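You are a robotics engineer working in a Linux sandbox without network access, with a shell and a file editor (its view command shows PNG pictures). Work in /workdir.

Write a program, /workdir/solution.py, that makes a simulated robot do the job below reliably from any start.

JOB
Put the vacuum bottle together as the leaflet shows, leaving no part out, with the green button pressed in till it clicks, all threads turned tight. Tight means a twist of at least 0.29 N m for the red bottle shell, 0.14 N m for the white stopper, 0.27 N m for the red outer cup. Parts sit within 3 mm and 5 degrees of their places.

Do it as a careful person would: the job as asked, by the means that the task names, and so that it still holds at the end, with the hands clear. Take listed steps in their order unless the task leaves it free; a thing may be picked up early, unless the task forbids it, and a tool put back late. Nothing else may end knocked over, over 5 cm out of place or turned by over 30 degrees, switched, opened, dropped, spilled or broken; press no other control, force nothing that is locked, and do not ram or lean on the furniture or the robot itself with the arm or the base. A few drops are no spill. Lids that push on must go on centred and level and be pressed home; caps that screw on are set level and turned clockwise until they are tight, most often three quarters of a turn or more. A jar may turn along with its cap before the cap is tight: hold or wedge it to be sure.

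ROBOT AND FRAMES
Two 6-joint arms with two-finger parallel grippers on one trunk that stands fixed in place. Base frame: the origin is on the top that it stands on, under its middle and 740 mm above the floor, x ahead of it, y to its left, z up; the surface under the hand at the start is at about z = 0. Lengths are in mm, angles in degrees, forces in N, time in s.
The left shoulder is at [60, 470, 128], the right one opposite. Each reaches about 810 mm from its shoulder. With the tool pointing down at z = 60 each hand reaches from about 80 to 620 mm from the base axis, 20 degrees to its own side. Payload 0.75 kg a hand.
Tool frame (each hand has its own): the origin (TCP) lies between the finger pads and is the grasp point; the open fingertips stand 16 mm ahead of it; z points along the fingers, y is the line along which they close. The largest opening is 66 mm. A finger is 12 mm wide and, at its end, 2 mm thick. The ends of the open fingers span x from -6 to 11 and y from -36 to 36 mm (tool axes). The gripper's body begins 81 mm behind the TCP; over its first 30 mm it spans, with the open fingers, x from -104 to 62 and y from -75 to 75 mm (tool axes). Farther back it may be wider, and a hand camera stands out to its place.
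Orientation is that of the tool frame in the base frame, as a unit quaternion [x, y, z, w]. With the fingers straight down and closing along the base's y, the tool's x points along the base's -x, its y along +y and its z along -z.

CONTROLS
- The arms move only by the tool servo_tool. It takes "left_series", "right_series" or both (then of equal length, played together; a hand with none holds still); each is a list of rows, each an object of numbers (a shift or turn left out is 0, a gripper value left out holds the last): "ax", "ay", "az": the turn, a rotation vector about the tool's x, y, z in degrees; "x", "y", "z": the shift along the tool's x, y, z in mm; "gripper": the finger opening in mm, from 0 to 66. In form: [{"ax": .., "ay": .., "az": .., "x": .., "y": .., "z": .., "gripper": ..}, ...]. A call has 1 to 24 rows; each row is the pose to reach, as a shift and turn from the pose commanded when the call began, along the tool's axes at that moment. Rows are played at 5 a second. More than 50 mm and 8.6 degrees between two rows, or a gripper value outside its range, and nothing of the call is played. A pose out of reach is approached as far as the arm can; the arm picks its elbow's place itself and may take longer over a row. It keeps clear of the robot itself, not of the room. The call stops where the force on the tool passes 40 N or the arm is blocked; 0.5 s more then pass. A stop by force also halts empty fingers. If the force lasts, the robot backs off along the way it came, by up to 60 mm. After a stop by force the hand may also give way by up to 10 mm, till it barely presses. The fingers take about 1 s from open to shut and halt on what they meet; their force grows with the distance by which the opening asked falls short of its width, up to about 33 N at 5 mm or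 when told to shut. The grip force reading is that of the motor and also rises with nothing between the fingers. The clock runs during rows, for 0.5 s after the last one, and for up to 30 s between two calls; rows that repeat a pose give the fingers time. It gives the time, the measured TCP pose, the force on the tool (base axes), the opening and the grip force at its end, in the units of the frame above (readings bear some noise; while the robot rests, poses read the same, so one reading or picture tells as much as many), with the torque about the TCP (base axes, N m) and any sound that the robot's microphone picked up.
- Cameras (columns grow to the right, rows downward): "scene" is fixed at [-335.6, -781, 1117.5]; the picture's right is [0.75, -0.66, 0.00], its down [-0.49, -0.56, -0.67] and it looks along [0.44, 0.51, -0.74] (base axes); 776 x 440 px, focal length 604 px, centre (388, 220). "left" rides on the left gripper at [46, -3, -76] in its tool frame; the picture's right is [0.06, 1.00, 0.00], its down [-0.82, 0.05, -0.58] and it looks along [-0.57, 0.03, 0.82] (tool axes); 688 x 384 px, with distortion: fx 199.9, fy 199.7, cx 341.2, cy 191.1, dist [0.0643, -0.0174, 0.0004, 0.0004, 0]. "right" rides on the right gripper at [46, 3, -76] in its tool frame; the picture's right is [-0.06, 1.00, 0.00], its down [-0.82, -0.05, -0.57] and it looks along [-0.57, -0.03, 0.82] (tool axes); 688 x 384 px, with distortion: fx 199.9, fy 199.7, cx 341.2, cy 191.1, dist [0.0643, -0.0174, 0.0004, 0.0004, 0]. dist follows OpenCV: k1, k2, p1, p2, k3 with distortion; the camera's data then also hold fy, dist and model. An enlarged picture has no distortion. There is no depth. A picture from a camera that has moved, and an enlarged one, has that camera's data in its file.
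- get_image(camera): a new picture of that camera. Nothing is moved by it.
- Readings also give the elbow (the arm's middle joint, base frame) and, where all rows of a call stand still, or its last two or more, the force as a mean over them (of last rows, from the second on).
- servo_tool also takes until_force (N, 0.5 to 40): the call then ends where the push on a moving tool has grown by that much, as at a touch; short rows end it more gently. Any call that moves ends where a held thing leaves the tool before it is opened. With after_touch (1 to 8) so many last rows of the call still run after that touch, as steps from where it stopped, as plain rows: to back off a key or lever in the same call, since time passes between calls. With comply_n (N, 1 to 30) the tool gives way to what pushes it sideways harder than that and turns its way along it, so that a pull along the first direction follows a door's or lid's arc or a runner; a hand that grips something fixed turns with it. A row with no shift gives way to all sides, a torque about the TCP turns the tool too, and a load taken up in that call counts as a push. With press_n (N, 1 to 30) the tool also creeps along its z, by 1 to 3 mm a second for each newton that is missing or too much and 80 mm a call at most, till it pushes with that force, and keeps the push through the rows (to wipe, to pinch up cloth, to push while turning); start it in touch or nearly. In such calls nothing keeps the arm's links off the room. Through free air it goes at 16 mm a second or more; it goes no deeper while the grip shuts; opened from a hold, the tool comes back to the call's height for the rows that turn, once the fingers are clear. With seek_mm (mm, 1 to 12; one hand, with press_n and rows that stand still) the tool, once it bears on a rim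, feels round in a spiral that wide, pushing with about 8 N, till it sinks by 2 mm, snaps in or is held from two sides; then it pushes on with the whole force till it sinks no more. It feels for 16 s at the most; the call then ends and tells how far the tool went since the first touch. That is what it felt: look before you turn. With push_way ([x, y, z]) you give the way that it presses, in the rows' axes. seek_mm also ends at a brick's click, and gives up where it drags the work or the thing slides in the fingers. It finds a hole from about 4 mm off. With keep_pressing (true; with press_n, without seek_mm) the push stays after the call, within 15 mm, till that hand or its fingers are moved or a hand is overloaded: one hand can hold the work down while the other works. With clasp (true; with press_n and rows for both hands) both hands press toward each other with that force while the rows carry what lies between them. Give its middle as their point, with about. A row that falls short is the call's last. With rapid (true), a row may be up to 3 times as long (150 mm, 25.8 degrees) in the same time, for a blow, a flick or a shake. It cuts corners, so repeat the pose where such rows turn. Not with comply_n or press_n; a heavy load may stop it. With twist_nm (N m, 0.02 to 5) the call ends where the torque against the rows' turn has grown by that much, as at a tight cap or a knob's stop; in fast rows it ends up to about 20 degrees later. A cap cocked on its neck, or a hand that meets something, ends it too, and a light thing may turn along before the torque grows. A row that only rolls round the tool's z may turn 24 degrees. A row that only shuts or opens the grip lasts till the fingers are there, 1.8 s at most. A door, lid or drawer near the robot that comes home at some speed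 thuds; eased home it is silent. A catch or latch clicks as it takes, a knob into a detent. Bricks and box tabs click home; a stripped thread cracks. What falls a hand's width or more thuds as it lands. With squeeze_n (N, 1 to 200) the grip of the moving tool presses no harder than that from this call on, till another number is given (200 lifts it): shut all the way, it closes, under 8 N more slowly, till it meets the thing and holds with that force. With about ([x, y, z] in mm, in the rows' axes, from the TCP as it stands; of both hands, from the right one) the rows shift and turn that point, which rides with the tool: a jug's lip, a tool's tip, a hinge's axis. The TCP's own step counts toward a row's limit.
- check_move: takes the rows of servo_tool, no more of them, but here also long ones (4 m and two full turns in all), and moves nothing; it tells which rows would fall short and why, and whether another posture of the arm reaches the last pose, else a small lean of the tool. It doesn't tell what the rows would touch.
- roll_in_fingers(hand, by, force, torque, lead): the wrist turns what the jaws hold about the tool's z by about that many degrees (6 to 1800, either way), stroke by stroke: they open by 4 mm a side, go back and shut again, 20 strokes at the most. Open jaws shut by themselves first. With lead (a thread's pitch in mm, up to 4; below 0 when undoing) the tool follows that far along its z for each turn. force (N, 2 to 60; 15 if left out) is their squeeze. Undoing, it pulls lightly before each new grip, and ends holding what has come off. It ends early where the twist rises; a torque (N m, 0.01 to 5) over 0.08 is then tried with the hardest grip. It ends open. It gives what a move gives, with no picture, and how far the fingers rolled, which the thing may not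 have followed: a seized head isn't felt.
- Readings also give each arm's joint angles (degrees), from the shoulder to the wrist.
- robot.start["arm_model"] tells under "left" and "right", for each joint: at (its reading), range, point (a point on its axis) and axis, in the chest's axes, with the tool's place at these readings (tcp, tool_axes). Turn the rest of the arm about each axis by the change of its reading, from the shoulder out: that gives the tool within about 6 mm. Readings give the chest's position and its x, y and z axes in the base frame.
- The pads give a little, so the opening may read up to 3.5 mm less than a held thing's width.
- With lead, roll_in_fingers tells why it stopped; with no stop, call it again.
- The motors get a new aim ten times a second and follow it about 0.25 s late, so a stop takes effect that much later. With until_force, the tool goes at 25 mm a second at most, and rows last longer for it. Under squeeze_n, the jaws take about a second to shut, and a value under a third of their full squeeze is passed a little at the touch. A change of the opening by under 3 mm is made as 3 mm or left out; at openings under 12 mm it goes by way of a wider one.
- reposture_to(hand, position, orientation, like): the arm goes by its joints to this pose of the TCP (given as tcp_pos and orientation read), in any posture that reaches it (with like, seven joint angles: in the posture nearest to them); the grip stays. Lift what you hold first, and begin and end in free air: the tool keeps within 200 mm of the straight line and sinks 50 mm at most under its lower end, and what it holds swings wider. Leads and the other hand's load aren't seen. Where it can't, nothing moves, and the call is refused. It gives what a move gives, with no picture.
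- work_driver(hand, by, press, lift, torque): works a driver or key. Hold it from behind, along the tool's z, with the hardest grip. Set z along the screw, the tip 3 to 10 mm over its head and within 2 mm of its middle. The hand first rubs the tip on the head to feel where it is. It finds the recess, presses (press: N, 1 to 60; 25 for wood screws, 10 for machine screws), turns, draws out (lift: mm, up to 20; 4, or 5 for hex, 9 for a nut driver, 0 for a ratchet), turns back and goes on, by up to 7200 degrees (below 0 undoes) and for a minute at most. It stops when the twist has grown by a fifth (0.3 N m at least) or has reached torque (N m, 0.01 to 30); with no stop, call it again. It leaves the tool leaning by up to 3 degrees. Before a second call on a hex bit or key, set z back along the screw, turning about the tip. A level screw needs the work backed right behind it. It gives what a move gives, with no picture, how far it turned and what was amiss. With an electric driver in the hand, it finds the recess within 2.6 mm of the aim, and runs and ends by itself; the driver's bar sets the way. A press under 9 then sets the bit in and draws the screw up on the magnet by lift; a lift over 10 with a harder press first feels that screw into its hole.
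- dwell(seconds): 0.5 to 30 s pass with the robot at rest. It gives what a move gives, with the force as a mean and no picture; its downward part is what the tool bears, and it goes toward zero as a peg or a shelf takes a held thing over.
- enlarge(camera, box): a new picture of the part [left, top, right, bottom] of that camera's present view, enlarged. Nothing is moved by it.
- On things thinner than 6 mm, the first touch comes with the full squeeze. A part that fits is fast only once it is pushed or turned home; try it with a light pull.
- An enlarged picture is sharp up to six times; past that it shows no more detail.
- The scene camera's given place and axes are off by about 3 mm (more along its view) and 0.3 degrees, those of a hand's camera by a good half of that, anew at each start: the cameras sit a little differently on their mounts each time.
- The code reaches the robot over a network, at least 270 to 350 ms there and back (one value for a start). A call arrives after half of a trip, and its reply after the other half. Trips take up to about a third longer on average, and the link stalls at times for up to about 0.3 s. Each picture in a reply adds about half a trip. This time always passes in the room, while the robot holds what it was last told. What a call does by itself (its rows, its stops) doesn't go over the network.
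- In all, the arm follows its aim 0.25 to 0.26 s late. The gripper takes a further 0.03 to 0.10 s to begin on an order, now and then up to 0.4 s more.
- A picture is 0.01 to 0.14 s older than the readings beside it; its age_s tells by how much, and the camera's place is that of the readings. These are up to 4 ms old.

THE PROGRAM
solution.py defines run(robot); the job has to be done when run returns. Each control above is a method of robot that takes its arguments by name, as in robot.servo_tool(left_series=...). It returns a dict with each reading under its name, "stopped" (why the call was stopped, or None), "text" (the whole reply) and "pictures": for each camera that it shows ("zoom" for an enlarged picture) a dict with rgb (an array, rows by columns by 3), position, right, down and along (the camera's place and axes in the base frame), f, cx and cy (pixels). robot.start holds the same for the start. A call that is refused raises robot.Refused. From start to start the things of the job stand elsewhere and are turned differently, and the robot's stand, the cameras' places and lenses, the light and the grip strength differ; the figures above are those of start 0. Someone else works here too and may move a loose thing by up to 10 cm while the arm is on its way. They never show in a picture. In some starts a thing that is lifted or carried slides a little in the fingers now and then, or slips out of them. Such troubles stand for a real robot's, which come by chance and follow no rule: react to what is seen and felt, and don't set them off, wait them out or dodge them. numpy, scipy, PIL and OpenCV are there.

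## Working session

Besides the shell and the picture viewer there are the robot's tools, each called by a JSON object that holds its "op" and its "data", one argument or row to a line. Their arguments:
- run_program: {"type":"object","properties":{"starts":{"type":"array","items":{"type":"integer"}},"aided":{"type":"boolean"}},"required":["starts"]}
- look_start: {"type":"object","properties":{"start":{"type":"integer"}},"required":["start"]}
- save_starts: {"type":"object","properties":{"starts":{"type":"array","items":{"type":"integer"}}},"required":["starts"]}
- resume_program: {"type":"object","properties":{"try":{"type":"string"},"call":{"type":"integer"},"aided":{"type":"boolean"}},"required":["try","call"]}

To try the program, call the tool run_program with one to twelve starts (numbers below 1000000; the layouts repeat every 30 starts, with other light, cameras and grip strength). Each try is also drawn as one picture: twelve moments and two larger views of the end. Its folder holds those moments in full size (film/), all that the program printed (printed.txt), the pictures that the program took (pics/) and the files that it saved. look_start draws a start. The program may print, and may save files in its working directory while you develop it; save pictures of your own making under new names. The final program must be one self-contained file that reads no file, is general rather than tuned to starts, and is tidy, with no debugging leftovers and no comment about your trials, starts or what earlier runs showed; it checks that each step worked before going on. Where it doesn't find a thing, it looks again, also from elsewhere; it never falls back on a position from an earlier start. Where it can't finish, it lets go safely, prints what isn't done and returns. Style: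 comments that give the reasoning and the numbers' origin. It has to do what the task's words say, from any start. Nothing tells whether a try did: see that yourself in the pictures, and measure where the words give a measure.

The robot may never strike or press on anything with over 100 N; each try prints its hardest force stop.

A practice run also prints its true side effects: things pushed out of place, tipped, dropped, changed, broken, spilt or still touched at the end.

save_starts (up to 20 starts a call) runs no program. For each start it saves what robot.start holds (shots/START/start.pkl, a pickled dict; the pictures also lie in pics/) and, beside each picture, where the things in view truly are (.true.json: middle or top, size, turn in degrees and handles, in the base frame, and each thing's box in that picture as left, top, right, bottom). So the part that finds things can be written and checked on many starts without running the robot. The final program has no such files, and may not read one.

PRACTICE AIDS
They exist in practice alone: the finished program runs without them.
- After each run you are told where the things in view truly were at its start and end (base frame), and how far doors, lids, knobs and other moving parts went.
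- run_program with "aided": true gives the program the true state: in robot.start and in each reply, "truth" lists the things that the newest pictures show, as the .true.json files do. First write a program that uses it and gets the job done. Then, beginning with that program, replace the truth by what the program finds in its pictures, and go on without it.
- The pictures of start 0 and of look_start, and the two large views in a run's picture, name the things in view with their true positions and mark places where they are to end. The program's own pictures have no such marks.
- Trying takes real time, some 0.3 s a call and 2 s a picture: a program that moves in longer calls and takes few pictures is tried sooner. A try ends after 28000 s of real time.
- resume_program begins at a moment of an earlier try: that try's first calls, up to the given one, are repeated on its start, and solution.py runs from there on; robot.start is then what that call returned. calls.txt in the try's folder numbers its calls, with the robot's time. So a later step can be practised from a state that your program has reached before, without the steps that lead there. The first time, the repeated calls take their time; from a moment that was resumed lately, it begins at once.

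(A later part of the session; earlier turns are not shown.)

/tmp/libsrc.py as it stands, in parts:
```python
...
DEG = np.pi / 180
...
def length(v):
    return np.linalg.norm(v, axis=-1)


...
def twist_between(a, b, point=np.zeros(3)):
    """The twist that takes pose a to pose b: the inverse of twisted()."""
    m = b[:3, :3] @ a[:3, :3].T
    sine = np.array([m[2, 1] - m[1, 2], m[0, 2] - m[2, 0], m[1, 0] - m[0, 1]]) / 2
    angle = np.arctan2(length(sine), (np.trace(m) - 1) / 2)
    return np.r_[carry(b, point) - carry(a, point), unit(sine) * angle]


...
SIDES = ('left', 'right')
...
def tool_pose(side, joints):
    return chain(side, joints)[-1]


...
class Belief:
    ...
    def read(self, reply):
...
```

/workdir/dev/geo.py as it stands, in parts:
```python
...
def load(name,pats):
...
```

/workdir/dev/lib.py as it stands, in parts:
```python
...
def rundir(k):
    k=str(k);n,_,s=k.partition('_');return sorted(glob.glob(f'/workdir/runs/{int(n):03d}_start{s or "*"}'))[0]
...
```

```bash
cd /workdir && cat dev/hooks.py 2>/dev/null | head -150; ls dev
```

```text
# ======================= development hooks =======================
import pickle, time, json, base64, zlib
np.set_printoptions(precision=2, suppress=True, linewidth=220)
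TRUE_NAMES = dict(zip(PARTS, ['bottle foot','orange cushion','bottle liner','white gasket','red bottle shell','grey bumper ring','yellow carrying ring','tea strainer','white stopper','green pouring button','cream inner cup','red outer cup']))
class Dev:
    f = None; calls = 0; data = []; truth = {}; fresh = {}; t = 0; marks = []; snap = True
def log(*a):
    if Dev.f is None: Dev.f = open('log.txt', 'w', buffering=1)
    print(f'[{Dev.calls} {Dev.t:.0f}s]', *[f'{x:.2f}' if isinstance(x, float) else np.array(x) if isinstance(x, tuple) and x and isinstance(x[0], float) else x for x in a], file=Dev.f)
def _wrap(cls, name):
    def deco(fn):
        old = getattr(cls, name)
        setattr(cls, name, lambda self, *a, **k: fn(old, self, *a, **k))
    return deco
@_wrap(Arms, 'call')
def _(old, self, control, **k):
    try: r = old(self, control, **k)
    except Exception as e:
        Dev.calls += 1; log('REFUSED', control, e); raise
    Dev.calls += 1; Dev.t = r.get('time', Dev.t)
    if 'truth' in r and r.get('pictures'):
        Dev.fresh = {t['name']: t for t in r['truth']}; Dev.truth.update(Dev.fresh)
    Dev.data.append(dict(n=Dev.calls, control=control, args=k, aim=dict(self.aim), q=dict(self.belief.joints), err=self.belief.offsets.copy(),
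                         r={a: b for a, b in r.items() if a != 'pictures'}))
    extra = [l for l in r['text'].split('\n') if not l.startswith(('left', 'right', 'chest', 'time')) and l.strip()]
    if control != 'enlarge':
        side = k.get('hand') or ('left' if 'left_series' in k else 'right')
        log('  .', control[:5], side[0], len(k.get(side + '_series', [])), 'tcp', self.belief.locate(side)[:3, 3].round(1), 'lag', (self.aim[side] - self.belief.joints[side]) / DEG,
            'F', r[side + '_force'], 'M', r[side + '_wrist_torque'], 'w', r[side + '_width'], r[side + '_finger_force'], r['stopped'] or '', ' | '.join(extra)[:400])
    return r
def true_error(belief, name):
    t = Dev.fresh.get(TRUE_NAMES.get(name))
    if not t or not belief.knows(name): return ''
    T = belief.locate(name); c = carry(T, PARTS[name].middle if name == 'ring' else PARTS[name].centre)
    return f"err{(c - t['centre']).round(1)} tilt {angle_between(T[:3, 2], EZ) / DEG:.1f}/{t['tilt']}"
@_wrap(Belief, 'match')
def _(old, self, view, name, *a, **k):
    m = old(self, view, name, *a, **k); m.name = name; m.taken = False
    if m.quality:
        m.jump = twist_between(self.relative(name, view.camera), m.pose, self.pivot(name)); Dev.marks.append(m)
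    return m
@_wrap(Belief, 'accept')
def _(old, self, view, name, m):
    m.taken = True; old(self, view, name, m)
def draw(view, marks, path):
    im = np.ascontiguousarray(cv2.resize((255 * (view.rgb / 255.) ** .75).astype(np.uint8), None, fx=1.25, fy=1.25, interpolation=cv2.INTER_CUBIC)[..., ::-1])
    for m in marks:
        for u, s in zip(view.project(m.edges.points), m.support):
            cv2.circle(im, tuple((((u + .5) * 1.25 - .5) * 16).astype(int)), 13, ((255, 255, 0) if s > .4 else (255, 90, 0)) if m.taken else (255, 0, 255), -1, cv2.LINE_AA, 4)
    cv2.putText(im, path.split('.')[0], (4, 16), 0, .55, (0, 255, 255), 1, cv2.LINE_AA)
    cv2.imwrite(path, im, [cv2.IMWRITE_JPEG_QUALITY, 88])
def state_of(b):
    return dict(offsets=b.offsets.copy(), covariance=b.covariance.copy(), joints=dict(b.joints), opening=dict(b.opening), bodies={n: (o.parent, o.pose, o.known) for n, o in b.bodies.items()})
def restore(b, s):
    b.offsets, b.covariance, b.joints, b.opening = s['offsets'].copy(), s['covariance'].copy(), dict(s['joints']), dict(s['opening'])
    for n, (p, T, *k) in s['bodies'].items(): b.bodies[n].parent, b.bodies[n].pose, b.bodies[n].known = p, T, (k or [True])[0]
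@_wrap(Eyes, 'update')
def _(old, self, view, *a, **k):
    Dev.marks = []
    if Dev.snap: pickle.dump(dict(state=state_of(self.belief), camera=view.camera, truth=Dev.fresh), open(f's{Dev.calls:03d}.pkl', 'wb'))
    out = old(self, view, *a, **k)
    log('LOOK', view.camera, f'f{view.focal:.0f}')
    for m in Dev.marks:
        log('     ', '+' if m.taken else '-', f'{m.name:10s} q{m.quality:.2f} vis{m.share:.2f} n{len(m.edges)} sur{m.surprise:.1f} jump', m.jump[:3].round(1), (m.jump[3:] / DEG).round(1), true_error(self.belief, m.name))
    for side in SIDES:
        if view.camera.startswith(side): log('      joints', self.belief.offsets[self.belief.errors[side]] / DEG)
    draw(view, Dev.marks, f'v{Dev.calls:03d}.jpg')
    return out
def true_pose(name):
    t = Dev.truth[TRUE_NAMES[name]]; P = PARTS[name]
    T = turn(EZ * t['yaw'] * DEG) @ turn(EY * (t['tilt'] * DEG if t['tilt'] in (90, 180) else 0))
    return shift(np.array(t['centre'])) @ T @ shift(-(P.middle if name == 'ring' else P.centre))
def checkpoint(job, tag):
    a = job.arms
    pickle.dump(dict(state=state_of(job.belief), mounts=job.belief.mounts, aim=a.aim, bias=a.bias, adrift=a.adrift, calls=Dev.calls, truth=Dev.truth,
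                     lenses={c: (v.focal, v.centre, v.size) for c, v in job.eyes.lenses.items()}, gains={c: v.gain for c, v in job.eyes.lenses.items()},
                     job={k: v for k, v in vars(job).items() if k not in ('belief', 'arms', 'eyes', 'planner', 'grips')}), open(f'ck_{tag}.pkl', 'wb'))
    return ''
def resumed(robot):
    c = pickle.loads(zlib.decompress(base64.b64decode(RESUME)))
    robot.start['pictures'] = {k: dict(rgb=np.zeros((s[1], s[0], 3), np.uint8), f=f, cx=m[0] + .5, cy=m[1] + .5, position=[0, 0, 0], right=EX, down=EY, along=EZ) for k, (f, m, s) in c['lenses'].items()}
    for side in SIDES:
        q = c['state']['joints'][side]
        robot.start.setdefault(side + '_joint angles', list(np.insert(q / DEG * READING_SIGN[side], 2, 0))); robot.start.setdefault(side + '_tcp_pos', tool_pose(side, q)[:3, 3]); robot.start.setdefault(side + '_width', 0)
    job = Job(robot); a = job.arms
    restore(job.belief, c['state']); job.belief.mounts = c['mounts']; a.aim, a.bias, a.adrift = c['aim'], c['bias'], c['adrift']
    for k, g in c['gains'].items(): job.eyes.lenses[k].gain = g
    vars(job).update(c['job']); Dev.calls = c['calls']; Dev.truth = c['truth']
    return job
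def experiment(job):
    job.assemble(); job.leave(); print('left', list(PARTS)[len(job.done):])
_run = run
def run(robot):
    if 'truth' in robot.start: Dev.truth = {t['name']: t for t in robot.start['truth']}
    t0 = time.process_time()
    try: experiment(resumed(robot)) if 'RESUME' in globals() else _run(robot)
    except Exception:
        import traceback; log(traceback.format_exc()); print(traceback.format_exc()[-200:])
    finally:
        log('END cpu', time.process_time() - t0); pickle.dump(Dev.data, open('data.pkl', 'wb'))
L
P
S
base0.py
base1.py
build.py
camfit.py
carry.py
circ.py
ck.py
cl1.py
col.py
det0.py
det1.py
dry.py
dry2.py
ed.py
fake.py
fing.py
geo.py
hooks.py
kin0.py
late_drop.py
late_weak.py
late_x1.py
lay.py
lib.py
mont.py
notes.py
or1.py
piv.py
plan0.py
resume.py
rt1.py
rt2.py
rt3.py
seed.py
sk1.py
sk2.py
slips.py
tr.py
vis0.py
wb1.py
wb2.py
why.py
x1.py
x2.py
x3.py
x4.py
yaw.py
```

```bash
cd /workdir && cat dev/lib.py | head -50; V=1 dev/L 45_2019 0 900 | grep "repos" | cut -c1-200;  sed -n 278,296p src/80_job.py
```

```text
import sys,glob,pickle,json,os
os.environ['OPENBLAS_NUM_THREADS']='1'
from PIL import Image
src='\n\n'.join(open(f).read() for f in sorted(glob.glob('/workdir/src/*.py')))+'\n'+open('/workdir/dev/hooks.py').read()
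open('/tmp/libsrc.py','w').write(src);exec(compile(src,'/tmp/libsrc.py','exec'))
Dev.f=sys.stdout;Dev.snap=False
def rundir(k):
    k=str(k);n,_,s=k.partition('_');return sorted(glob.glob(f'/workdir/runs/{int(n):03d}_start{s or "*"}'))[0]
def load_pic(d,n,kind='zoom'):
    calls=[x['n'] for x in pickle.load(open(d+'/data.pkl','rb')) if x['control']=='enlarge'];fs=sorted(glob.glob(d+'/pics/*_zoom.png'),key=lambda f:int(os.path.basename(f).split('_')[0]))
    f=fs[len(fs)-len(calls)+calls.index(n)];j=json.load(open(f[:-3]+'json'));j['rgb']=np.array(Image.open(f).convert('RGB'));return j
_B=None
def snapshot(k,n):
    global _B
    d=rundir(k);s=pickle.load(open(f'{d}/s{n:03d}.pkl','rb'))
    b=Belief(pickle.load(open('/workdir/shots/0/start.pkl','rb')) if _B is None else _B)
    if _B is None: _B=pickle.load(open('/workdir/shots/0/start.pkl','rb'))
    restore(b,s['state']);Dev.fresh=s['truth'];Dev.truth.update(s['truth'])
    return b,View(s['camera'],load_pic(d,n))
def crop(view,pieces,size=760,dots=True,gamma=.7):
    e=Edges(view,pieces,[]);lo,hi=e.pixels.min(0)-12,e.pixels.max(0)+12;c=(lo+hi)/2;s=size/(hi-lo).max();W=int(min(size,(hi-lo)[0]*s+20))
    M=np.array([[s,0,W/2-s*c[0]],[0,s,size/2-s*c[1]]])
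    im=cv2.warpAffine((255*(view.rgb/255.)**gamma).astype(np.uint8),M,(W,size),flags=cv2.INTER_CUBIC)
    if dots:
        for u in (e.pixels-c)*s+[W/2,size/2]: cv2.circle(im,tuple((u*16).astype(int)),14,(0,255,255),-1,cv2.LINE_AA,4)
    return im
def row(ims,out='/tmp/a.png'): cv2.imwrite(out,np.hstack(ims)[...,::-1])
[2 2s]   . repos l 0 tcp [285.4  40.5 268.6] lag [-0.   -1.15 -0.51 -0.    0.07 -0.  ] F [0.5, -1.7, 0.1] M [-0.04, -0.04, -0.03] w 65.90 0.00  
[4 8s]   . repos r 0 tcp [ 337.  -292.1  279.1] lag [ 0.01 -0.8  -0.53  0.   -0.09  0.  ] F [-1.1, -0.8, -0.5] M [0.04, -0.02, 0.0] w 65.90 0.10  
[37 64s]   . repos r 0 tcp [197.  -96.2  85.3] lag [ 0.01 -0.92 -0.54  0.06  0.26  0.06] F [0.4, 1.8, -1.0] M [-0.01, 0.0, 0.01] w 52.10 8.90  
[92 157s]   . repos r 0 tcp [306.9 -37.4 103.6] lag [ 0.   -1.23 -0.37 -0.09 -0.02 -0.02] F [-0.8, 1.2, -0.7] M [-0.01, -0.01, 0.01] w 51.40 10.30  
        return sideways < 5 and height < FITS[name].release + 4.5 and tilt < (15 if name == 'gasket' else 7) * DEG

    # ----- finding

    def begin(self):
        if not self.eyes.find_board():
            for side in SIDES:
                self.arms.travel(side, [np.r_[0, FOLDED[0][:2], 0, FOLDED[0][2], 0] * DEG])
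            if not self.eyes.find_board():
                raise Setback('the board was not found')
        self.parking = {side: self.planner.aside(side) for side in SIDES}
        log('PARKING', [q / DEG for q in self.parking.values()])

    def find_all(self, name):
        """Brings the belief up to date before a part is fetched; what the scene camera misses, the hands look for."""
        belief, eyes = self.belief, self.eyes

        def scan_stack(camera):
            if belief.knows('foot') and name in self.handled and name in eyes.lost_over_stack():
```

```bash
cd /workdir && cat > dev/drift.py <<'EOF'
exec(open('/workdir/dev/lib.py').read())
for k in sys.argv[1:]:
    d=rundir(k); D=pickle.load(open(d+'/data.pkl','rb'))
    print(k)
    for x in D:
        if x['control']=='enlarge': continue
        side=x['args'].get('hand') or ('left' if 'left_series' in x['args'] else 'right')
        q=x['q'][side]; p=tool_pose(side,q)[:3,3]
        if abs(p[1])>400 and p[2]>200 and len(x['args'].get(side+'_series',[]))>5 or x['control']=='reposture_to':
            tw=twist_between(tool_pose(side,q),tool_pose(side,x['aim'][side]),p)
            print('  ',x['n'],x['control'][:4],side[0],'lag',((x['aim'][side]-q)/DEG).round(1),'mm',tw[:3].round(1),(tw[3:]/DEG).round(1))
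EOF
python3 dev/drift.py 45_2019 45_2012 45_2013 | head -120
```

```text
45_2019
   2 repo l lag [-0.  -1.2 -0.5 -0.   0.1 -0. ] mm [ 2.2 -4.3  7.3] [-1.4 -0.7 -0. ]
   3 serv l lag [ 0.2 -0.5 -0.1 -0.1 -0.2  0.3] mm [ 4.5  0.1 -1. ] [-0.1 -0.8 -0.1]
   4 repo r lag [ 0.  -0.8 -0.5  0.  -0.1  0. ] mm [ 5.3  3.4 -3.7] [ 0.8 -1.2  0. ]
   5 serv r lag [-0.  -0.5  0.1  0.  -0.2  0.2] mm [ 0.4  0.8 -1.1] [-0.2 -0.5 -0.2]
   37 repo r lag [ 0.  -0.9 -0.5  0.1  0.3  0.1] mm [1.1 4.7 5.2] [ 1.1 -0.4 -0.1]
   64 serv r lag [-0.6 -0.5 -0.1  0.2 -0.1 -0.4] mm [ 1.7 -0.9 -1.3] [-0.2 -0.7 -0.2]
   71 serv l lag [ 0.7 -1.   0.6 -0.3 -0.2  1. ] mm [ 2.5  2.1 -3.2] [-0.2 -0.6 -0.4]
   92 repo r lag [ 0.  -1.2 -0.4 -0.1 -0.  -0. ] mm [2.6 3.2 5.7] [ 1.3 -0.9  0. ]
   108 serv r lag [-0.3 -0.6 -0.3 -0.  -0.  -0.2] mm [ 2.5 -3.1  1.4] [-0.5 -0.7 -0. ]
   142 serv r lag [-0.6 -0.3 -0.3  0.2  0.1 -0. ] mm [-1.2  1.9 -0.3] [-0.2 -0.6 -0.5]
   174 serv r lag [-0.5 -0.4 -0.2  0.2 -0.   0.2] mm [-1.2  3.4 -1.6] [-0.1 -0.7 -0.6]
   201 serv r lag [-0.6 -0.7 -0.   0.2 -0.3 -0.1] mm [ 1.4  0.4 -2.3] [-0.3 -0.9 -0.4]
   209 serv l lag [ 0.9 -1.3  0.8 -0.2 -0.   0.8] mm [-3.8  2.5 -2.3] [-0.1 -0.4  0.1]
   258 serv r lag [-0.3 -0.5  0.2 -0.1 -0.5 -0.4] mm [ 2.9 -4.3 -0.5] [-0.5 -0.6  0. ]
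   342 serv r lag [-0.9 -0.4 -0.1  0.4 -0.3  0.1] mm [-2.6  5.5 -4.2] [-0.  -0.8 -1. ]
   390 serv r lag [-0.6 -0.3 -0.1  0.2 -0.1  0.3] mm [-2.7  5.4 -3. ] [-0.  -0.6 -0.9]
   396 serv l lag [ 1.  -1.5  1.  -0.5  0.1  1.6] mm [-0.4  4.1 -3.3] [-0.2 -0.2 -0.6]
   833 serv l lag [ 0.6 -1.6  1.1 -0.  -0.1  0. ] mm [-8.4  0.4 -3.1] [-0.1 -0.5  0.5]
45_2012
   2 repo l lag [-0.  -1.1 -0.5 -0.   0.   0. ] mm [ 3.3 -4.4  3.3] [-1.3 -1.  -0. ]
   3 serv l lag [-0.2 -0.  -0.4  0.1 -0.4 -0.3] mm [ 5.5 -0.9  0.1] [-0.  -0.8  0.1]
   4 repo r lag [ 0.  -0.9 -0.6  0.  -0.1 -0. ] mm [ 5.3  4.4 -3. ] [ 1.  -1.2  0. ]
   5 serv r lag [-0.  -0.4 -0.5 -0.1  0.2  0.2] mm [ 1.4 -0.8  2.6] [-0.4 -0.7 -0.2]
   56 serv r lag [-0.4 -0.9 -0.1  0.   0.2 -0.4] mm [-0.1 -1.6  1.2] [-0.4 -0.6 -0.1]
   105 serv r lag [-0.3 -0.1 -0.8 -0.   0.3  0. ] mm [ 1.3 -0.7  2.7] [-0.3 -0.5 -0.3]
   143 serv r lag [-0.4 -0.8  0.3  0.  -0.4  0.4] mm [-3.   4.2 -2.8] [-0.4 -0.9 -0.9]
   169 serv r lag [ 0.1 -0.4  0.1 -0.1 -0.6  0.3] mm [ 2.  -0.8 -1.2] [-0.5 -0.6 -0.3]
   234 serv l lag [ 0.3 -0.7 -0.1 -0.   0.3 -0. ] mm [-1.4 -0.5  0.4] [-0.1 -0.5  0.3]
   325 serv r lag [-0.2 -0.3 -0.  -0.1 -0.5 -0.1] mm [ 2.9 -3.5  0.1] [-0.6 -0.7 -0.1]
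   370 serv r lag [-0.9 -0.6  0.1  0.1 -0.6 -0. ] mm [-1.1  1.8 -3.5] [-0.5 -1.  -0.8]
   376 serv l lag [ 0.4 -0.5 -0.4  0.   0.1  0.2] mm [1.7 0.6 1.1] [-0.  -0.7  0.3]
   433 serv l lag [ 0.8 -0.3 -0.  -0.  -0.3  0.5] mm [ 2.   1.6 -0.8] [ 0.  -0.7  0.3]
   472 serv l lag [ 0.6 -0.7  0.1  0.   0.1 -0.3] mm [-6.3 -0.9 -0.3] [-0.1 -0.4  0.8]
   513 serv l lag [ 0.7 -0.3 -0.   0.2 -0.2  0.7] mm [3.8 4.2 1. ] [ 0.2 -0.6 -0. ]
   590 serv r lag [-0.7 -0.3 -0.3  0.2 -0.3 -0. ] mm [ 0.7  1.8 -2.5] [-0.2 -0.9 -0.6]
   629 serv r lag [-1.1 -0.8 -0.3  0.1  0.3 -0.6] mm [-2.8 -0.   1. ] [-0.4 -0.7 -0.5]
   648 serv r lag [-0.8 -0.6 -0.4  0.2  0.1 -0.5] mm [ 1.  -1.1 -0.2] [-0.3 -0.8 -0.3]
   653 serv r lag [ 0.2 -0.5 -1.2 -0.2 -0.3  0.2] mm [15.8  2.6 -4.7] [ 0.2 -2.   0. ]
   697 serv r lag [-0.3 -0.7 -0.  -0.1 -0.1 -0.3] mm [ 1.4 -2.9  1. ] [-0.5 -0.6 -0. ]
   742 serv r lag [-0.3 -1.3  0.2 -0.1 -0.  -0.1] mm [ 2.2 -1.2  0.5] [ 0.1 -1.1 -0.2]
   743 serv r lag [-0.5 -0.4 -0.2  0.1 -0.3 -0.4] mm [ 3.6 -2.7 -1.3] [-0.4 -0.8 -0.1]
   818 serv r lag [-0.5 -1.3  0.7  0.1 -0.6  0.2] mm [-3.5 -1.1  0.7] [ 0.3 -1.2 -0.7]
   819 serv r lag [-0.1 -0.4 -0.3 -0.1 -0.1  0.5] mm [-0.5  1.7  0.9] [-0.5 -0.7 -0.6]
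45_2013
   2 repo l lag [ 0.  -1.  -0.5 -0.1 -0.1  0. ] mm [ 3.6 -5.6  1. ] [-1.3 -1.   0. ]
   3 serv l lag [-0.3 -0.7 -0.2  0.1  0.1 -0.1] mm [ 4.2 -0.1  0.9] [ 0.  -0.8 -0.2]
   4 repo r lag [ 0.  -1.1 -0.5  0.  -0.1  0. ] mm [4.  5.3 2.6] [ 1.4 -1.   0. ]
   6 serv r lag [ 0.8 -0.7  0.4 -0.4 -0.4  1. ] mm [ 0.7  0.3 -0.4] [-0.5 -0.5 -0.2]
   49 serv r lag [-0.5 -0.3 -1.1  0.2  0.3 -0.2] mm [ 6.   0.5 -0.2] [ 0.2 -1.2 -0.2]
   59 serv r lag [-0.7 -0.1 -0.3  0.1  0.2  0.1] mm [-4.9 -0.7  0.6] [ 0.2 -0.2 -0.8]
   66 serv r lag [ 0.3 -0.3 -0.5 -0.1 -0.   0.6] mm [1.3 0.3 1.7] [-0.3 -0.7 -0.3]
   71 serv l lag [ 0.5  0.  -1.3 -0.1  0.  -0.2] mm [ 4.1 -3.8 -2.2] [-0.4 -1.2  0.7]
   76 serv l lag [-0.2 -0.1 -0.3  0.   0.4 -0.1] mm [-0.3  0.   1.6] [-0.  -0.  -0.1]
   82 serv l lag [ 0.3 -0.4  0.3  0.  -0.3 -0.2] mm [-2.  -0.5 -2.1] [-0.1 -0.4  0.4]
   93 serv r lag [ 0.  -0.  -1.1  0.1 -0.1  0.3] mm [ 7.7  2.6 -1.5] [ 0.1 -1.2 -0.3]
   101 serv r lag [-2.6 -0.4  0.   0.1  0.3 -1.7] mm [-5.7 -5.1 -0.1] [ 0.1 -0.1 -0.9]
   108 serv r lag [-1.  -0.2 -0.5  0.2  0.2 -0.6] mm [-0.2  0.8 -0.1] [ 0.1 -0.5 -0.3]
   113 serv l lag [ 0.5 -0.1 -1.3 -0.1  0.1 -0.3] mm [ 3.1 -3.8 -2. ] [-0.4 -1.3  0.7]
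   118 serv l lag [-1.  -0.2 -0.5 -0.1  0.5 -1.1] mm [-2.3 -2.2  1.1] [-0.3 -0.1  0.1]
   154 serv l lag [ 1.  -0.6  0.2 -0.3 -0.5  0.6] mm [ 0.6  0.7 -3.4] [-0.2 -0.7  0.3]
   166 serv r lag [ 0.4  0.2 -1.3 -0.  -0.3  1. ] mm [ 8.5  5.9 -2.4] [ 0.1 -1.4 -0.6]
   174 serv r lag [ 1.2 -0.1 -0.4 -0.1  0.3  1.5] mm [-2.9  1.7  2. ] [ 0.  -0.2 -0.3]
   181 serv r lag [ 0.7 -0.1 -0.5  0.2 -0.2  0.9] mm [ 4.5  2.4 -0.9] [-0.  -0.8 -0.2]
   186 serv l lag [ 0.1  0.2 -1.9 -0.1  0.5 -0.4] mm [ 4.6 -4.8  0.1] [-0.4 -1.1  0.5]
   192 serv l lag [ 0.2  0.2  0.  -0.  -0.2 -0.1] mm [-0.7 -0.1 -0.6] [-0.  -0.   0.2]
   198 serv l lag [ 0.2  0.3  0.1 -0.  -0.8 -0.5] mm [ 0.4 -2.4 -4. ] [-0.2 -0.4  0.5]
   235 serv r lag [-0.9 -0.6  0.2  0.2 -0.1 -0.2] mm [-3.9  3.1 -2. ] [-0.1 -0.5 -0.7]
   247 serv r lag [-0.5 -0.3 -0.7  0.2 -0.3  0.2] mm [ 4.6  3.1 -3.6] [ 0.2 -1.2 -0.6]
   255 serv r lag [-1.2 -0.3 -0.1  0.2  0.3 -0.3] mm [-5.8 -1.8 -0.1] [ 0.2 -0.1 -0.7]
   262 serv r lag [ 0.6 -0.5 -0.5  0.2 -0.1  0.8] mm [ 5.   1.6 -0.8] [-0.1 -1.  -0.1]
   268 serv l lag [-0.  -0.1 -0.9  0.1 -0.3 -0.1] mm [ 9.5 -1.3 -1.5] [-0.2 -1.4  0.1]
   273 serv l lag [ 0.1 -0.6  0.5 -0.  -0.1  0.3] mm [ 0.8  0.4 -1.9] [-0.1 -0.2 -0.2]
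   279 serv l lag [ 1.1 -0.1  0.2 -0.2 -0.3  0.5] mm [-3.1  0.6 -2.5] [-0.2 -0.2  0.5]
   317 serv r lag [-0.5 -0.7  0.3  0.1 -0.2 -0.2] mm [-0.4 -0.1 -1. ] [-0.3 -0.6 -0.2]
   344 serv l lag [ 0.8 -0.8  0.3 -0.2 -0.4  0.5] mm [ 0.3  0.6 -3.2] [-0.2 -0.7  0.2]
   356 serv r lag [ 0.2 -0.  -0.9  0.1 -0.1  0.3] mm [ 8.8  2.2 -1.6] [ 0.1 -1.  -0. ]
   364 serv r lag [-0.6 -0.2  0.1  0.1 -0.3 -0. ] mm [-1.3  0.9 -2.1] [ 0.3 -0.3 -0.5]
   371 serv r lag [-0.7  0.2 -0.2  0.2 -0.4  0.1] mm [-1.5  2.8 -2.1] [ 0.1 -0.4 -0.8]
   376 serv l lag [ 0.3 -0.5 -0.2  0.  -0.5 -0.3] mm [ 3.6 -2.4 -3.8] [-0.3 -1.3  0.6]
   383 serv l lag [-0.6 -0.6  0.3  0.   0.3 -0.6] mm [-3.   0.6 -0.5] [-0. -0. -0.]
   454 serv l lag [ 0.  -0.6  0.2 -0.1 -0.2 -0.9] mm [-5.7 -4.2 -3.6] [-0.3 -0.6  0.8]
   551 serv l lag [ 0.1 -0.4 -0.3 -0.  -0.1 -0.1] mm [ 2.2 -1.1 -0.5] [-0.1 -0.9  0.2]
   596 serv r lag [ 0.2 -0.4  0.4 -0.1 -0.5  0.4] mm [ 0.9  0.3 -1.9] [-0.2 -0.5 -0.3]
   601 serv r lag [-0.1 -0.9  0.2  0.1 -0.1 -0.1] mm [ 1.6  1.  -2. ] [ 0.3 -0.7 -0. ]
   602 serv r lag [-0.9 -0.4 -0.2  0.4  0.2 -0.7] mm [-0.3  0.1 -0.1] [-0.1 -0.4 -0.1]
   650 serv l lag [ 0.1 -0.3 -0.1  0.1 -0.4 -0.7] mm [-2.6 -2.8 -2.2] [-0.2 -0.8  0.8]
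   685 serv l lag [-0.5 -0.5  0.2  0.  -0.4 -0.5] mm [ 3.  -2.7 -3.2] [-0.2 -0.7 -0. ]
   721 serv l lag [-0.1 -0.6 -0.2  0.1  0.1 -0.3] mm [ 0.4 -1.3  0.2] [-0.1 -0.7  0.2]
   807 serv l lag [-0.1 -0.4  0.2  0.2 -0.6 -0.1] mm [ 4.5  0.4 -1.6] [ 0.  -0.8 -0. ]
   841 serv r lag [ 0.2 -0.4  0.2 -0.2 -0.3  0.1] mm [ 1.9 -2.5  0.8] [-0.4 -0.3  0. ]
   856 serv l lag [ 0.6 -0.6 -0.6 -0.2  0.3  0.5] mm [2.  0.1 0.8] [-0.2 -0.9  0.2]
   901 serv r lag [-1.4 -0.6  0.7  0.4 -0.3 -0.5] mm [-6.3  4.8 -5.6] [ 0.2 -0.3 -0.8]
   954 serv r lag [-0.8 -0.7  0.7  0.3 -0.4 -0.5] mm [-1.2  0.5 -3.5] [-0.1 -0.4 -0.2]
   1028 serv l lag [ 0.1 -0.4  0.1 -0.1 -0.4  0.4] mm [ 5.6  0.9 -1.6] [-0.1 -0.6 -0.3]
```

```bash
cd /workdir && cat > dev/anch.py <<'EOF'
exec(open('/workdir/dev/lib.py').read())
rows=[];fk=[]
for d in sorted(glob.glob('/workdir/runs/04[2-5]_*')):
    if not os.path.exists(d+'/data.pkl'): continue
    D=pickle.load(open(d+'/data.pkl','rb')); prev=None
    for x in D:
        if x['control']=='enlarge': continue
        for side in SIDES: fk.append(length(tool_pose(side,x['q'][side])[:3,3]-x['r'][side+'_tcp_pos']))
        if x['control']=='reposture_to' and prev is not None and x['n']>6:
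            side=x['args']['hand']
            a,b=tool_pose(side,prev['q'][side]),tool_pose(side,x['q'][side])
            tw=twist_between(a,b)
            rows.append((length(tw[:3]),tw[2],length(tw[3:])/DEG,x['r']['time']-prev['r']['time'],x['q'][side][2]/DEG,x['r'][side+'_finger_force']))
            if rows[-1][0]>2: print(d[-14:],x['n'],np.round(rows[-1],1),prev['r']['stopped'])
        prev=x
rows=np.array(rows);print(len(rows),np.percentile(rows,[5,50,90,99],axis=0)); print('fk',np.percentile(fk,[50,90,99,100]))
EOF
python3 dev/anch.py; grep -h "REFUSED" runs/04*/log.txt | cut -c1-250 | head; python3 - <<'EOF'
import pickle,numpy as np
D=pickle.load(open('/workdir/runs/045_start2019/data.pkl','rb'))
for x in D:
    if x['n'] in (420,446,474): print(x['n'],np.degrees(x['q']['left']).round(1))
EOF
```

```text
45 [[  0.1   -0.16   0.01   1.02  57.93   0.  ]
 [  0.45   0.09   0.11   1.8  101.7    5.3 ]
 [  1.13   0.48   0.31   2.6  121.39  17.42]
 [  1.71   1.27   0.34   2.81 137.82  25.66]]
fk [0.03 0.05 0.07 0.13]
420 [-63.1  39.3  36.8  -8.8  80.   26.6]
446 [-63.4  36.7  42.5  -8.7  75.8  28.1]
474 [-63.3  35.   53.5  -9.7  66.4  29.7]
```

```bash
cd /workdir && for d in runs/04[0-5]_*; do s=$(grep -h "SETBACK" $d/log.txt | sed 's/\[\([0-9]*\) [0-9]*s\] SETBACK/\1/' | cut -c1-52 | tr '\n' ';'); [ -n "$s" ] && echo "${d:5}: $s" | cut -c1-420; done
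```

```text
042_start1000: 54-DROP cushion -22.97 [193.66 -25.31  88.28];55 cushion drop;167-DROP gasket 17.30 [ 219.   -471.01   83.94];168 gasket drop;494-DROP ring -23.14 [476.83 301.21  71.9 ];495 ring drop;726 button it is no longer where it was;756-DROP button -67.50 [ 290.09 -508.71   74.19];757 button drop;784 button it was not found;808 button it was not found;832 button it was not found;856 button it was not found;880 
042_start1013: 51-DROP cushion 47.78 [154.71 119.31  86.15];52 cushion drop;462-DROP bumper -14.42 [ 465.7  -321.05   65.85];463 bumper drop;609-DROP stopper 27.67 [107.55 252.61  79.3 ];610 stopper drop;620 stopper no hand can get at it;623 stopper no hand can get at it;626 stopper no hand can get at it;629 stopper no hand can get at it;632 stopper no hand can get at it;635 stopper no hand can get at it;638 stopper 
042_start1020: 582-DROP button 39.06 [ 292.69 -392.23   64.58];583 button drop;
042_start1022: 50-DROP cushion 42.43 [197.2  -28.16  79.54];51 cushion drop;147-DROP gasket 4.05 [ 207.63 -383.88   69.03];148 gasket drop;413-DROP bumper -9.90 [ 414.8  -330.84   90.98];414 bumper drop;496 ring it slipped out of the fingers;519-DROP strainer 38.55 [432.63 112.52  88.94];520 strainer drop;720-DROP button 39.13 [ 277.42 -405.56   65.54];721 button drop;746 button there is no place to set it down;747 b
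042_start1044: 133-DROP gasket -13.25 [ 218.73 -382.28   61.36];134 gasket drop;371-DROP bumper 18.29 [ 340.24 -244.69   81.52];372 bumper drop;511-DROP stopper 38.52 [ 59.85 274.08  80.84];512 stopper drop;531 stopper the hand was stopped;707 button the arm was stopped on its way;718 button no hand can get at it;721 button no hand can get at it;724 button no hand can get at it;727 button no hand can get at it;730 bu
042_start1045: 48-DROP cushion 26.21 [228.38 124.18  72.39];49 cushion drop;62 cushion it lies otherwise than was thought;346-DROP bumper -12.78 [ 371.18 -330.     88.06];347 bumper drop;461-DROP strainer 18.98 [407.98 -93.04  95.86];462 strainer drop;546-DROP stopper 67.70 [ 79.29 232.79  84.16];547 stopper drop;686-DROP button 76.01 [ 296.98 -322.46   76.18];687 button drop;820-DROP outer cup 27.57 [ 516.69 -476.57
042_start1058: 320-DROP bumper -10.20 [ 438.76 -270.42   94.02];321 bumper drop;381 ring it lies otherwise than was thought;478-DROP stopper 56.62 [226.99 226.55  76.16];479 stopper drop;657-DROP button 46.81 [ 304.46 -488.13   72.24];658 button drop;668 button no hand can get at it;671 button no hand can get at it;674 button no hand can get at it;677 button no hand can get at it;680 button no hand can get at it;683 
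042_start1069: 103-DROP gasket 4.71 [ 222.67 -358.46   82.27];104 gasket drop;195 shell the fingers did not get round it;500-DROP stopper 77.85 [158.15 237.67  72.81];501 stopper drop;689-DROP button 32.73 [ 296.38 -479.08   74.65];690 button drop;845-DROP outer cup 0.00 [ 539.44 -318.96   91.96];846 outer cup drop;
042_start1076: 56-DROP cushion -44.54 [258.48  83.47  79.73];57 cushion drop;73 cushion it lies otherwise than was thought;113 liner no hand can get at it;116 liner no hand can get at it;119 liner no hand can get at it;122 liner no hand can get at it;125 liner no hand can get at it;128 liner no hand can get at it;131 liner no hand can get at it;134 liner no hand can get at it;
042_start1077: 70-DROP cushion 35.48 [296.69 217.73  73.98];71 cushion drop;246-DROP shell 0.00 [480.1  247.98 113.37];247 shell drop;261 shell no hand can get at it;269 shell no hand can get at it;277 shell no hand can get at it;285 shell no hand can get at it;293 shell no hand can get at it;301 shell no hand can get at it;309 shell no hand can get at it;
042_start1079: 47-DROP cushion -34.75 [199.79 134.21  78.86];48 cushion drop;356 ring no hand can get at it;359 ring no hand can get at it;362 ring no hand can get at it;365 ring no hand can get at it;368 ring no hand can get at it;371 ring no hand can get at it;374 ring no hand can get at it;377 ring no hand can get at it;
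042_start78: 53-DROP cushion -53.25 [158.83 -37.4   76.26];54 cushion drop;391-DROP bumper -10.22 [ 466.55 -209.28   79.2 ];392 bumper drop;513-DROP strainer -33.48 [481.19   8.51  79.02];514 strainer drop;
043_start1000: 135-DROP liner -13.23 [481.72 -84.11 142.26];136 liner drop;208-DROP gasket 5.98 [ 219.06 -470.94   78.37];209 gasket drop;503-DROP bumper -8.02 [ 444.57 -310.79   68.78];504 bumper drop;618-DROP strainer -21.95 [417.9   12.03  96.24];619 strainer drop;643 strainer the arm was stopped on its way;704-DROP stopper 32.47 [239.85 261.8   73.18];705 stopper drop;916-DROP inner cup -31.83 [393.39 118.29  78.
043_start1007: 85-DROP liner 14.03 [ 311.96 -213.64  148.97];86 liner drop;507-DROP stopper 22.33 [161.23 278.42  68.97];508 stopper drop;532 stopper the arm was stopped on its way;695-DROP button -19.21 [ 296.65 -281.22   62.52];696 button drop;808-DROP inner cup 19.14 [ 484.65 -236.33   79.24];809 inner cup drop;
043_start1013: 49-DROP cushion -38.12 [156.22 121.61  70.84];50 cushion drop;424-DROP bumper -5.82 [ 468.52 -317.37   84.12];425 bumper drop;540-DROP strainer -28.59 [480.34 -59.99  74.87];541 strainer drop;795-DROP inner cup 28.27 [476.52 130.28  84.29];796 inner cup drop;874-DROP outer cup -20.07 [ 412.03 -456.07   87.74];875 outer cup drop;
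043_start1018: 41-DROP cushion -20.48 [200.36 -67.26  67.77];42 cushion drop;216 shell the hand was stopped;249 shell it slipped out of the fingers;411 bumper the arm was stopped on its way;473-DROP ring 23.35 [508.62 389.81  61.68];474 ring drop;537-DROP strainer 31.76 [313.69 225.01  77.95];538 strainer drop;725-DROP button -18.25 [ 309.75 -386.14   83.76];726 button drop;839-DROP inner cup -11.86 [473.75  58.41  9
043_start1022: 411 ring it slipped out of the fingers;489-DROP stopper -18.74 [118.57 290.83  61.09];490 stopper drop;778-DROP outer cup 50.87 [ 478.51 -425.15   89.4 ];779 outer cup drop;
043_start1044: 47-DROP cushion 20.70 [191.45 157.47  67.54];48 cushion drop;103-DROP liner -11.77 [ 380.34 -101.38  132.42];104 liner drop;486-DROP strainer 14.69 [ 472.05 -185.92   85.68];487 strainer drop;513 strainer the arm was stopped on its way;583-DROP stopper 40.05 [ 56.08 276.66  76.03];584 stopper drop;722-DROP button 54.75 [ 283.14 -442.32   83.52];723 button drop;852-DROP outer cup 21.09 [ 387.51 -399.84 
043_start1045: 48-DROP cushion 41.33 [227.   124.7   65.82];49 cushion drop;177-DROP gasket -8.51 [ 221.07 -311.     72.81];178 gasket drop;540-DROP stopper -31.80 [ 78.61 231.37  76.43];541 stopper drop;710-DROP button 41.55 [ 296.46 -319.15   59.92];711 button drop;791-DROP inner cup -20.58 [444.24  60.86  79.93];792 inner cup drop;
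043_start1058: 36-DROP cushion -67.07 [200.37 131.65  74.36];37 cushion drop;79 cushion it does not go down to its seat;169-DROP liner -11.93 [ 331.1  -139.43  134.52];170 liner drop;502 ring it slipped out of the fingers;535-DROP strainer -18.81 [509.9  -48.51  82.12];536 strainer drop;613-DROP stopper 31.74 [223.62 226.69  71.09];614 stopper drop;857-DROP outer cup 0.00 [ 558.79 -309.45   89.94];858 outer cup drop;
043_start1076: 76-DROP cushion -49.05 [260.14  87.84  85.63];77 cushion drop;182-DROP gasket 13.23 [ 220.05 -345.6    75.65];183 gasket drop;216 gasket the arm was stopped on its way;356 shell it is not seen on the bottle;402 shell the fingers did not get round it;470 gasket it was not found;533 gasket it was not found;595 gasket it was not found;658 gasket it was not found;721 gasket it was not found;784 gasket it w
043_start1077: 46 cushion the fingers did not close on it;113-DROP liner -10.70 [ 324.38 -105.29  132.55];114 liner drop;481-DROP ring -28.31 [400.82 441.3   69.19];482 ring drop;549-DROP strainer -14.54 [483.34 143.9   96.15];550 strainer drop;616-DROP stopper 21.94 [ 86.45 331.88  63.97];617 stopper drop;
043_start1079: 46-DROP cushion -42.64 [201.99 135.32  77.38];47 cushion drop;558-DROP button 19.21 [ 289.81 -406.79   70.53];559 button drop;687-DROP inner cup 27.09 [434.27 -33.26  85.4 ];688 inner cup drop;763-DROP outer cup -21.79 [ 560.71 -366.42  105.3 ];764 outer cup drop;
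043_start78: 95-DROP liner -6.83 [ 323.87 -160.84  139.85];96 liner drop;146 liner it is not seen on the bottle;250 gasket it is not home;303 shell it slipped out of the fingers;334 shell no hand can get at it;342 shell no hand can get at it;350 shell no hand can get at it;358 shell no hand can get at it;366 shell no hand can get at it;374 shell no hand can get at it;382 shell no hand can get at it;390 shell no hand 
044_start1002: 61 cushion it is not seen on the bottle;245-WEAK shell 13.57;
044_start1003: 196-WEAK shell 11.81;396 bumper it is not seen on the bottle;
044_start1004: 88 liner the hand was stopped;212-WEAK shell 15.63;449 ring it does not go down to its seat;
044_start1005: 84 cushion the hand was stopped;157 gasket it is no longer where it was;239-WEAK shell 13.73;689 inner cup the arm was stopped on its way;
044_start1006: 28 cushion it lies otherwise than was thought;176-WEAK shell 13.09;
044_start1008: 191-WEAK shell 19.80;197 shell the arm was stopped on its way;233 shell it was not found;276 shell it was not found;319 shell it was not found;362 shell it was not found;405 shell it was not found;448 shell it was not found;491 shell it was not found;535 shell it was not found;578 shell it was not found;
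044_start1009: 320-WEAK shell 14.06;326 shell the hand cannot reach that far;
044_start1010: 39 cushion it lies otherwise than was thought;203-WEAK shell 9.62;
044_start1011: 195-WEAK shell 19.37;393 bumper the arm was stopped on its way;
044_start1018: 189-WEAK shell 17.08;609 inner cup it lies otherwise than was thought;
044_start1076: 213-WEAK shell 12.93;
044_start78: 52 cushion it slipped out of the fingers;213-WEAK shell 19.95;
045_start2011: 583 button the arm was stopped on its way;634 button it lies otherwise than was thought;655 button the arm was stopped on its way;
045_start2016: 566 button the hand cannot reach that far;
045_start2019: 475 ring it does not go down to its seat;524 ring it does not go down to its seat;571 ring it does not go down to its seat;612 ring it does not go down to its seat;654 ring it does not go down to its seat;683 ring it does not go down to its seat;727 ring it does not go down to its seat;766 ring it does not go down to its seat;792 ring it does not go down to its seat;812 ring it does not go down to its 
```

```bash
cd /workdir && dev/S 45_2011 | sed -n '/STEP button 1/,/STEP inner/p'; echo; dev/S 45_2016 | sed -n '/STEP button 1/,/STEP inner/p'; echo; dev/S 45_2013 | grep -v "PECK\|ORIENT" | head -90
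```

```text
[566 989s] STEP button 1 
[569 989s] PLAN button 0.72 right
[580 1008s] GRIP button 16.50 29.10
[582 1010s] HOVER button 0.16 2.00
[583 1016s] . servo r 20 tcp [ 341.1 -229.4 193.5] lag [ 18.21 32.8 -57.26 9.18 20.14 -29.93] F [-1.3, -0.3, -0.2] M [-0.01, 0.03, -0.04] w 7.50 0.10 stopped in r
[583 1016s] SETBACK button the arm was stopped on its way
[585 1017s] SLID button [0.27 0.53 0.59 0.51]
[589 1028s] STEP button 2 
[591 1028s] FOUND button scene camera 1.13 47.68
[593 1028s] GO AND SEE 0.07 right
[596 1035s] PLAN button inf None
[596 1035s] STOPOVER 3.68 ['1.0705646611112685' 'right']
[606 1077s] GRIP button 16.20 32.50
[608 1079s] SET DOWN 2.82 [[ -1. 0. 0. ]
 [ 224.71 -192.91 16.36]]
[623 1117s] STEP button 3 
[627 1122s] GO AND SEE 0.07 right
[630 1130s] PLAN button 3.95 right
[632 1136s] GONE button button 1.00 -0.95
[633 1136s] FOUND button right camera 0.88 41.26
[634 1136s] SETBACK button it lies otherwise than was thought
[637 1148s] STEP button 4 
[640 1148s] GO AND SEE 0.07 right
[643 1154s] PLAN button inf None
[643 1154s] STOPOVER 3.63 ['1.0371873824093123' 'right']
[651 1195s] GRIP button 16.20 29.60
[653 1197s] SET DOWN 2.79 [[ -0.87 0.5 0. ]
 [ 263.16 -236.89 16.35]]
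[655 1219s] . servo r 17 tcp [ 265.1 -251.3 61.4] lag [ 2.99 -2.22 -1.67 -0.67 -2.5 68.45] F [0.6, -0.8, -1.7] M [0.02, 0.03, 0.02] w 7.20 0.10 stopped in row 5 (rig
[655 1219s] SETBACK button the arm was stopped on its way
[657 1220s] HOLD button False 7.20 [ 0.75 -0.93]
[662 1232s] STEP button 5 
[663 1232s] FOUND button scene camera 1.11 50.40
[666 1232s] GO AND SEE 0.07 right
[669 1240s] PLAN button inf None
[669 1240s] STOPOVER 3.63 ['1.0380388242583205' 'right']
[678 1283s] GRIP button 16.20 32.60
[680 1286s] SET DOWN 2.79 [[ -0.87 0.5 0. ]
 [ 263.1 -236.88 16.34]]
[695 1327s] STEP button 6 
[699 1332s] GO AND SEE 0.07 right
[702 1339s] PLAN button 3.55 right
[711 1355s] GRIP button 16.20 29.50
[713 1357s] HOVER button 0.49 2.00
[717 1371s] PECK button 5 [0. 0. 0.]
[728 1384s] DOWN? button [0.94 1.37 0.2 ]
[735 1400s] ON SEAT? button 1.22 1.10 0.25
[735 1400s] PRESS button 0.81 ('left',) (-15,)
[750 1426s] SEATED? button [ 0.73 -0.07 0.42]
[750 1426s] STEP inner cup 1 

[549 982s] STEP button 1 
[552 982s] PLAN button 0.62 right
[561 998s] GRIP button 16.40 25.80
[563 1000s] HOVER button 0.22 2.00
[565 1007s] PECK button 5 [0. 0. 0.]
[566 1007s] SLID button [0.71 0.63 0.71 0.74 0.74 0.61 0.67 0.72 0.66 0.66 0.64 0.51]
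[566 1007s] SETBACK button the hand cannot reach that far
[567 1007s] STEP button 2 
[567 1007s] HOVER button 0.53 3.50
[570 1017s] PECK button 5 [0. 0. 0.]
[580 1030s] DOWN? button [0.43 3.79 0.77]
[587 1044s] GO AND SEE 0.07 left
[590 1049s] ORIENT left False [0.65 0.65 0.65 0.65 0.65]
[591 1049s] ON STACK? button 0.81
[591 1049s] ON SEAT? button 1.87 2.04 47.27
[591 1049s] STEP button 3 
[591 1049s] ON SEAT? button 1.87 2.04 47.27
[595 1056s] ON SEAT? button 1.43 4.40 48.48
[595 1056s] GO AND SEE 2.07 left
[598 1062s] ORIENT left False [0.48 0.48 0.48 0.48 0.48]
[598 1062s] PLAN button 8.14 right
[608 1086s] GRIP button 16.60 25.50
[610 1088s] HOVER button 0.31 2.00
[613 1096s] PECK button 5 [0. 0. 0.]
[620 1105s] DOWN? button [0.35 0.98 0.25]
[627 1119s] ON SEAT? button 0.56 0.65 0.74
[627 1119s] PRESS button 0.87 ('left',) (-15,)
[643 1147s] SEATED? button [ 0.13 -0.65 0.53]
[643 1147s] STEP inner cup 1 

[1 0s] STEP cushion 1 
[7 13s] FOUND bumper scene camera 1.12 206.71
[7 13s] FOUND foot scene camera 1.11 180.98
[7 13s] FOUND shell scene camera 0.95 162.79
[7 13s] FOUND cushion scene camera 1.14 105.89
[7 13s] FOUND ring scene camera 1.04 88.26
[7 13s] FOUND button scene camera 1.15 50.86
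[24 13s] FOUND outer cup scene camera 1.18 86.64
[24 13s] FOUND gasket scene camera 0.98 57.18
[24 13s] FOUND strainer scene camera 0.72 8.02
[27 13s] GONE after close-up strainer 0.25
[44 13s] LOOKOUT right 30 ['liner', 'strainer', 'stopper', 'inner cup']
[46 89s] FOUND stopper right camera 1.09 54.77
[46 89s] FOUND liner right camera 0.81 34.60
[48 89s] LOOKOUT right 0 ['strainer', 'inner cup']
[53 97s] LOOKOUT right 60 ['strainer', 'inner cup']
[55 104s] FOUND inner cup right camera 0.85 43.42
[58 104s] LOOKOUT right 25 ['strainer']
[61 112s] LOOKOUT right 75 ['strainer']
[65 117s] LOOKOUT right -15 ['strainer']
[67 124s] LOOKOUT left -40 ['strainer']
[70 129s] LOOKOUT left -10 ['strainer']
[72 132s] LOOKOUT left -65 ['strainer']
[75 136s] LOOKOUT left -35 ['strainer']
[78 141s] LOOKOUT left -80 ['strainer']
[89 150s] LOOKOUT right 30 ['strainer']
[92 161s] LOOKOUT right 0 ['strainer']
[96 165s] LOOKOUT right 60 ['strainer']
[100 171s] LOOKOUT right 25 ['strainer']
[103 177s] LOOKOUT right 75 ['strainer']
[107 181s] LOOKOUT right -15 ['strainer']
[109 188s] LOOKOUT left -40 ['strainer']
[112 193s] LOOKOUT left -10 ['strainer']
[114 196s] LOOKOUT left -65 ['strainer']
[117 200s] LOOKOUT left -35 ['strainer']
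[120 205s] LOOKOUT left -80 ['strainer']
[124 210s] PLAN cushion 0.17 left
[134 227s] GRIP cushion 54.80 8.70
[136 229s] HOVER cushion 0.09 0.00
[143 241s] HOLD cushion False 54.80 [1. 0.83]
[149 251s] DOWN? cushion [ 1.8 -1.92 3.14]
[155 262s] ON SEAT? cushion 0.94 0.07 0.26
[155 262s] SEATED? cushion [0.94 0.07 0.26]
[155 262s] STEP liner 1 
[162 262s] LOOKOUT right 30 ['strainer']
[165 274s] LOOKOUT right 0 ['strainer']
[169 278s] LOOKOUT right 60 ['strainer']
[173 284s] LOOKOUT right 25 ['strainer']
[176 290s] LOOKOUT right 75 ['strainer']
[180 294s] LOOKOUT right -15 ['strainer']
[182 301s] LOOKOUT left -40 ['strainer']
[185 306s] LOOKOUT left -10 ['strainer']
[188 309s] LOOKOUT left -65 ['strainer']
[191 314s] LOOKOUT left -35 ['strainer']
[194 318s] LOOKOUT left -80 ['strainer']
[197 323s] PLAN liner 0.40 right
[209 346s] GRIP liner 32.10 30.80
[211 349s] HOVER liner 0.07 0.00
[229 377s] DOWN? liner [ 0.11 -0.19 0.06]
[236 392s] ON SEAT? liner 1.49 0.71 1.32
[236 392s] SEATED? liner [1.49 0.71 1.32]
[236 392s] STEP gasket 1 
[243 392s] LOOKOUT right 30 ['strainer']
[246 404s] LOOKOUT right 0 ['strainer']
[250 407s] LOOKOUT right 60 ['strainer']
[254 413s] LOOKOUT right 25 ['strainer']
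[257 419s] LOOKOUT right 75 ['strainer']
[261 424s] LOOKOUT right -15 ['strainer']
[263 430s] LOOKOUT left -40 ['strainer']
[267 435s] LOOKOUT left -10 ['strainer']
[269 439s] LOOKOUT left -65 ['strainer']
[272 443s] LOOKOUT left -35 ['strainer']
[274 448s] LOOKOUT left -80 ['strainer']
[278 451s] PLAN gasket 3.09 right
[289 479s] GRIP gasket 4.20 4.60
[291 481s] HOVER gasket 0.54 17.60
[311 513s] DOWN? gasket [ 0.3 19.21 2.44]
[318 527s] ON SEAT? gasket 0.47 18.41 2.53
[318 527s] PRESS gasket 0.63 ('left',) (-15,)
[345 571s] SEATED? gasket [0.42 0.33 0.18]
[345 571s] STEP shell 1 
[352 571s] LOOKOUT right 30 ['strainer']
[355 583s] LOOKOUT right 0 ['strainer']
[359 587s] LOOKOUT right 60 ['strainer']
[363 593s] LOOKOUT right 25 ['strainer']
[366 599s] LOOKOUT right 75 ['strainer']
[370 604s] LOOKOUT right -15 ['strainer']
[372 610s] LOOKOUT left -40 ['strainer']
[375 616s] LOOKOUT left -10 ['strainer']
[379 619s] LOOKOUT left -65 ['strainer']
```

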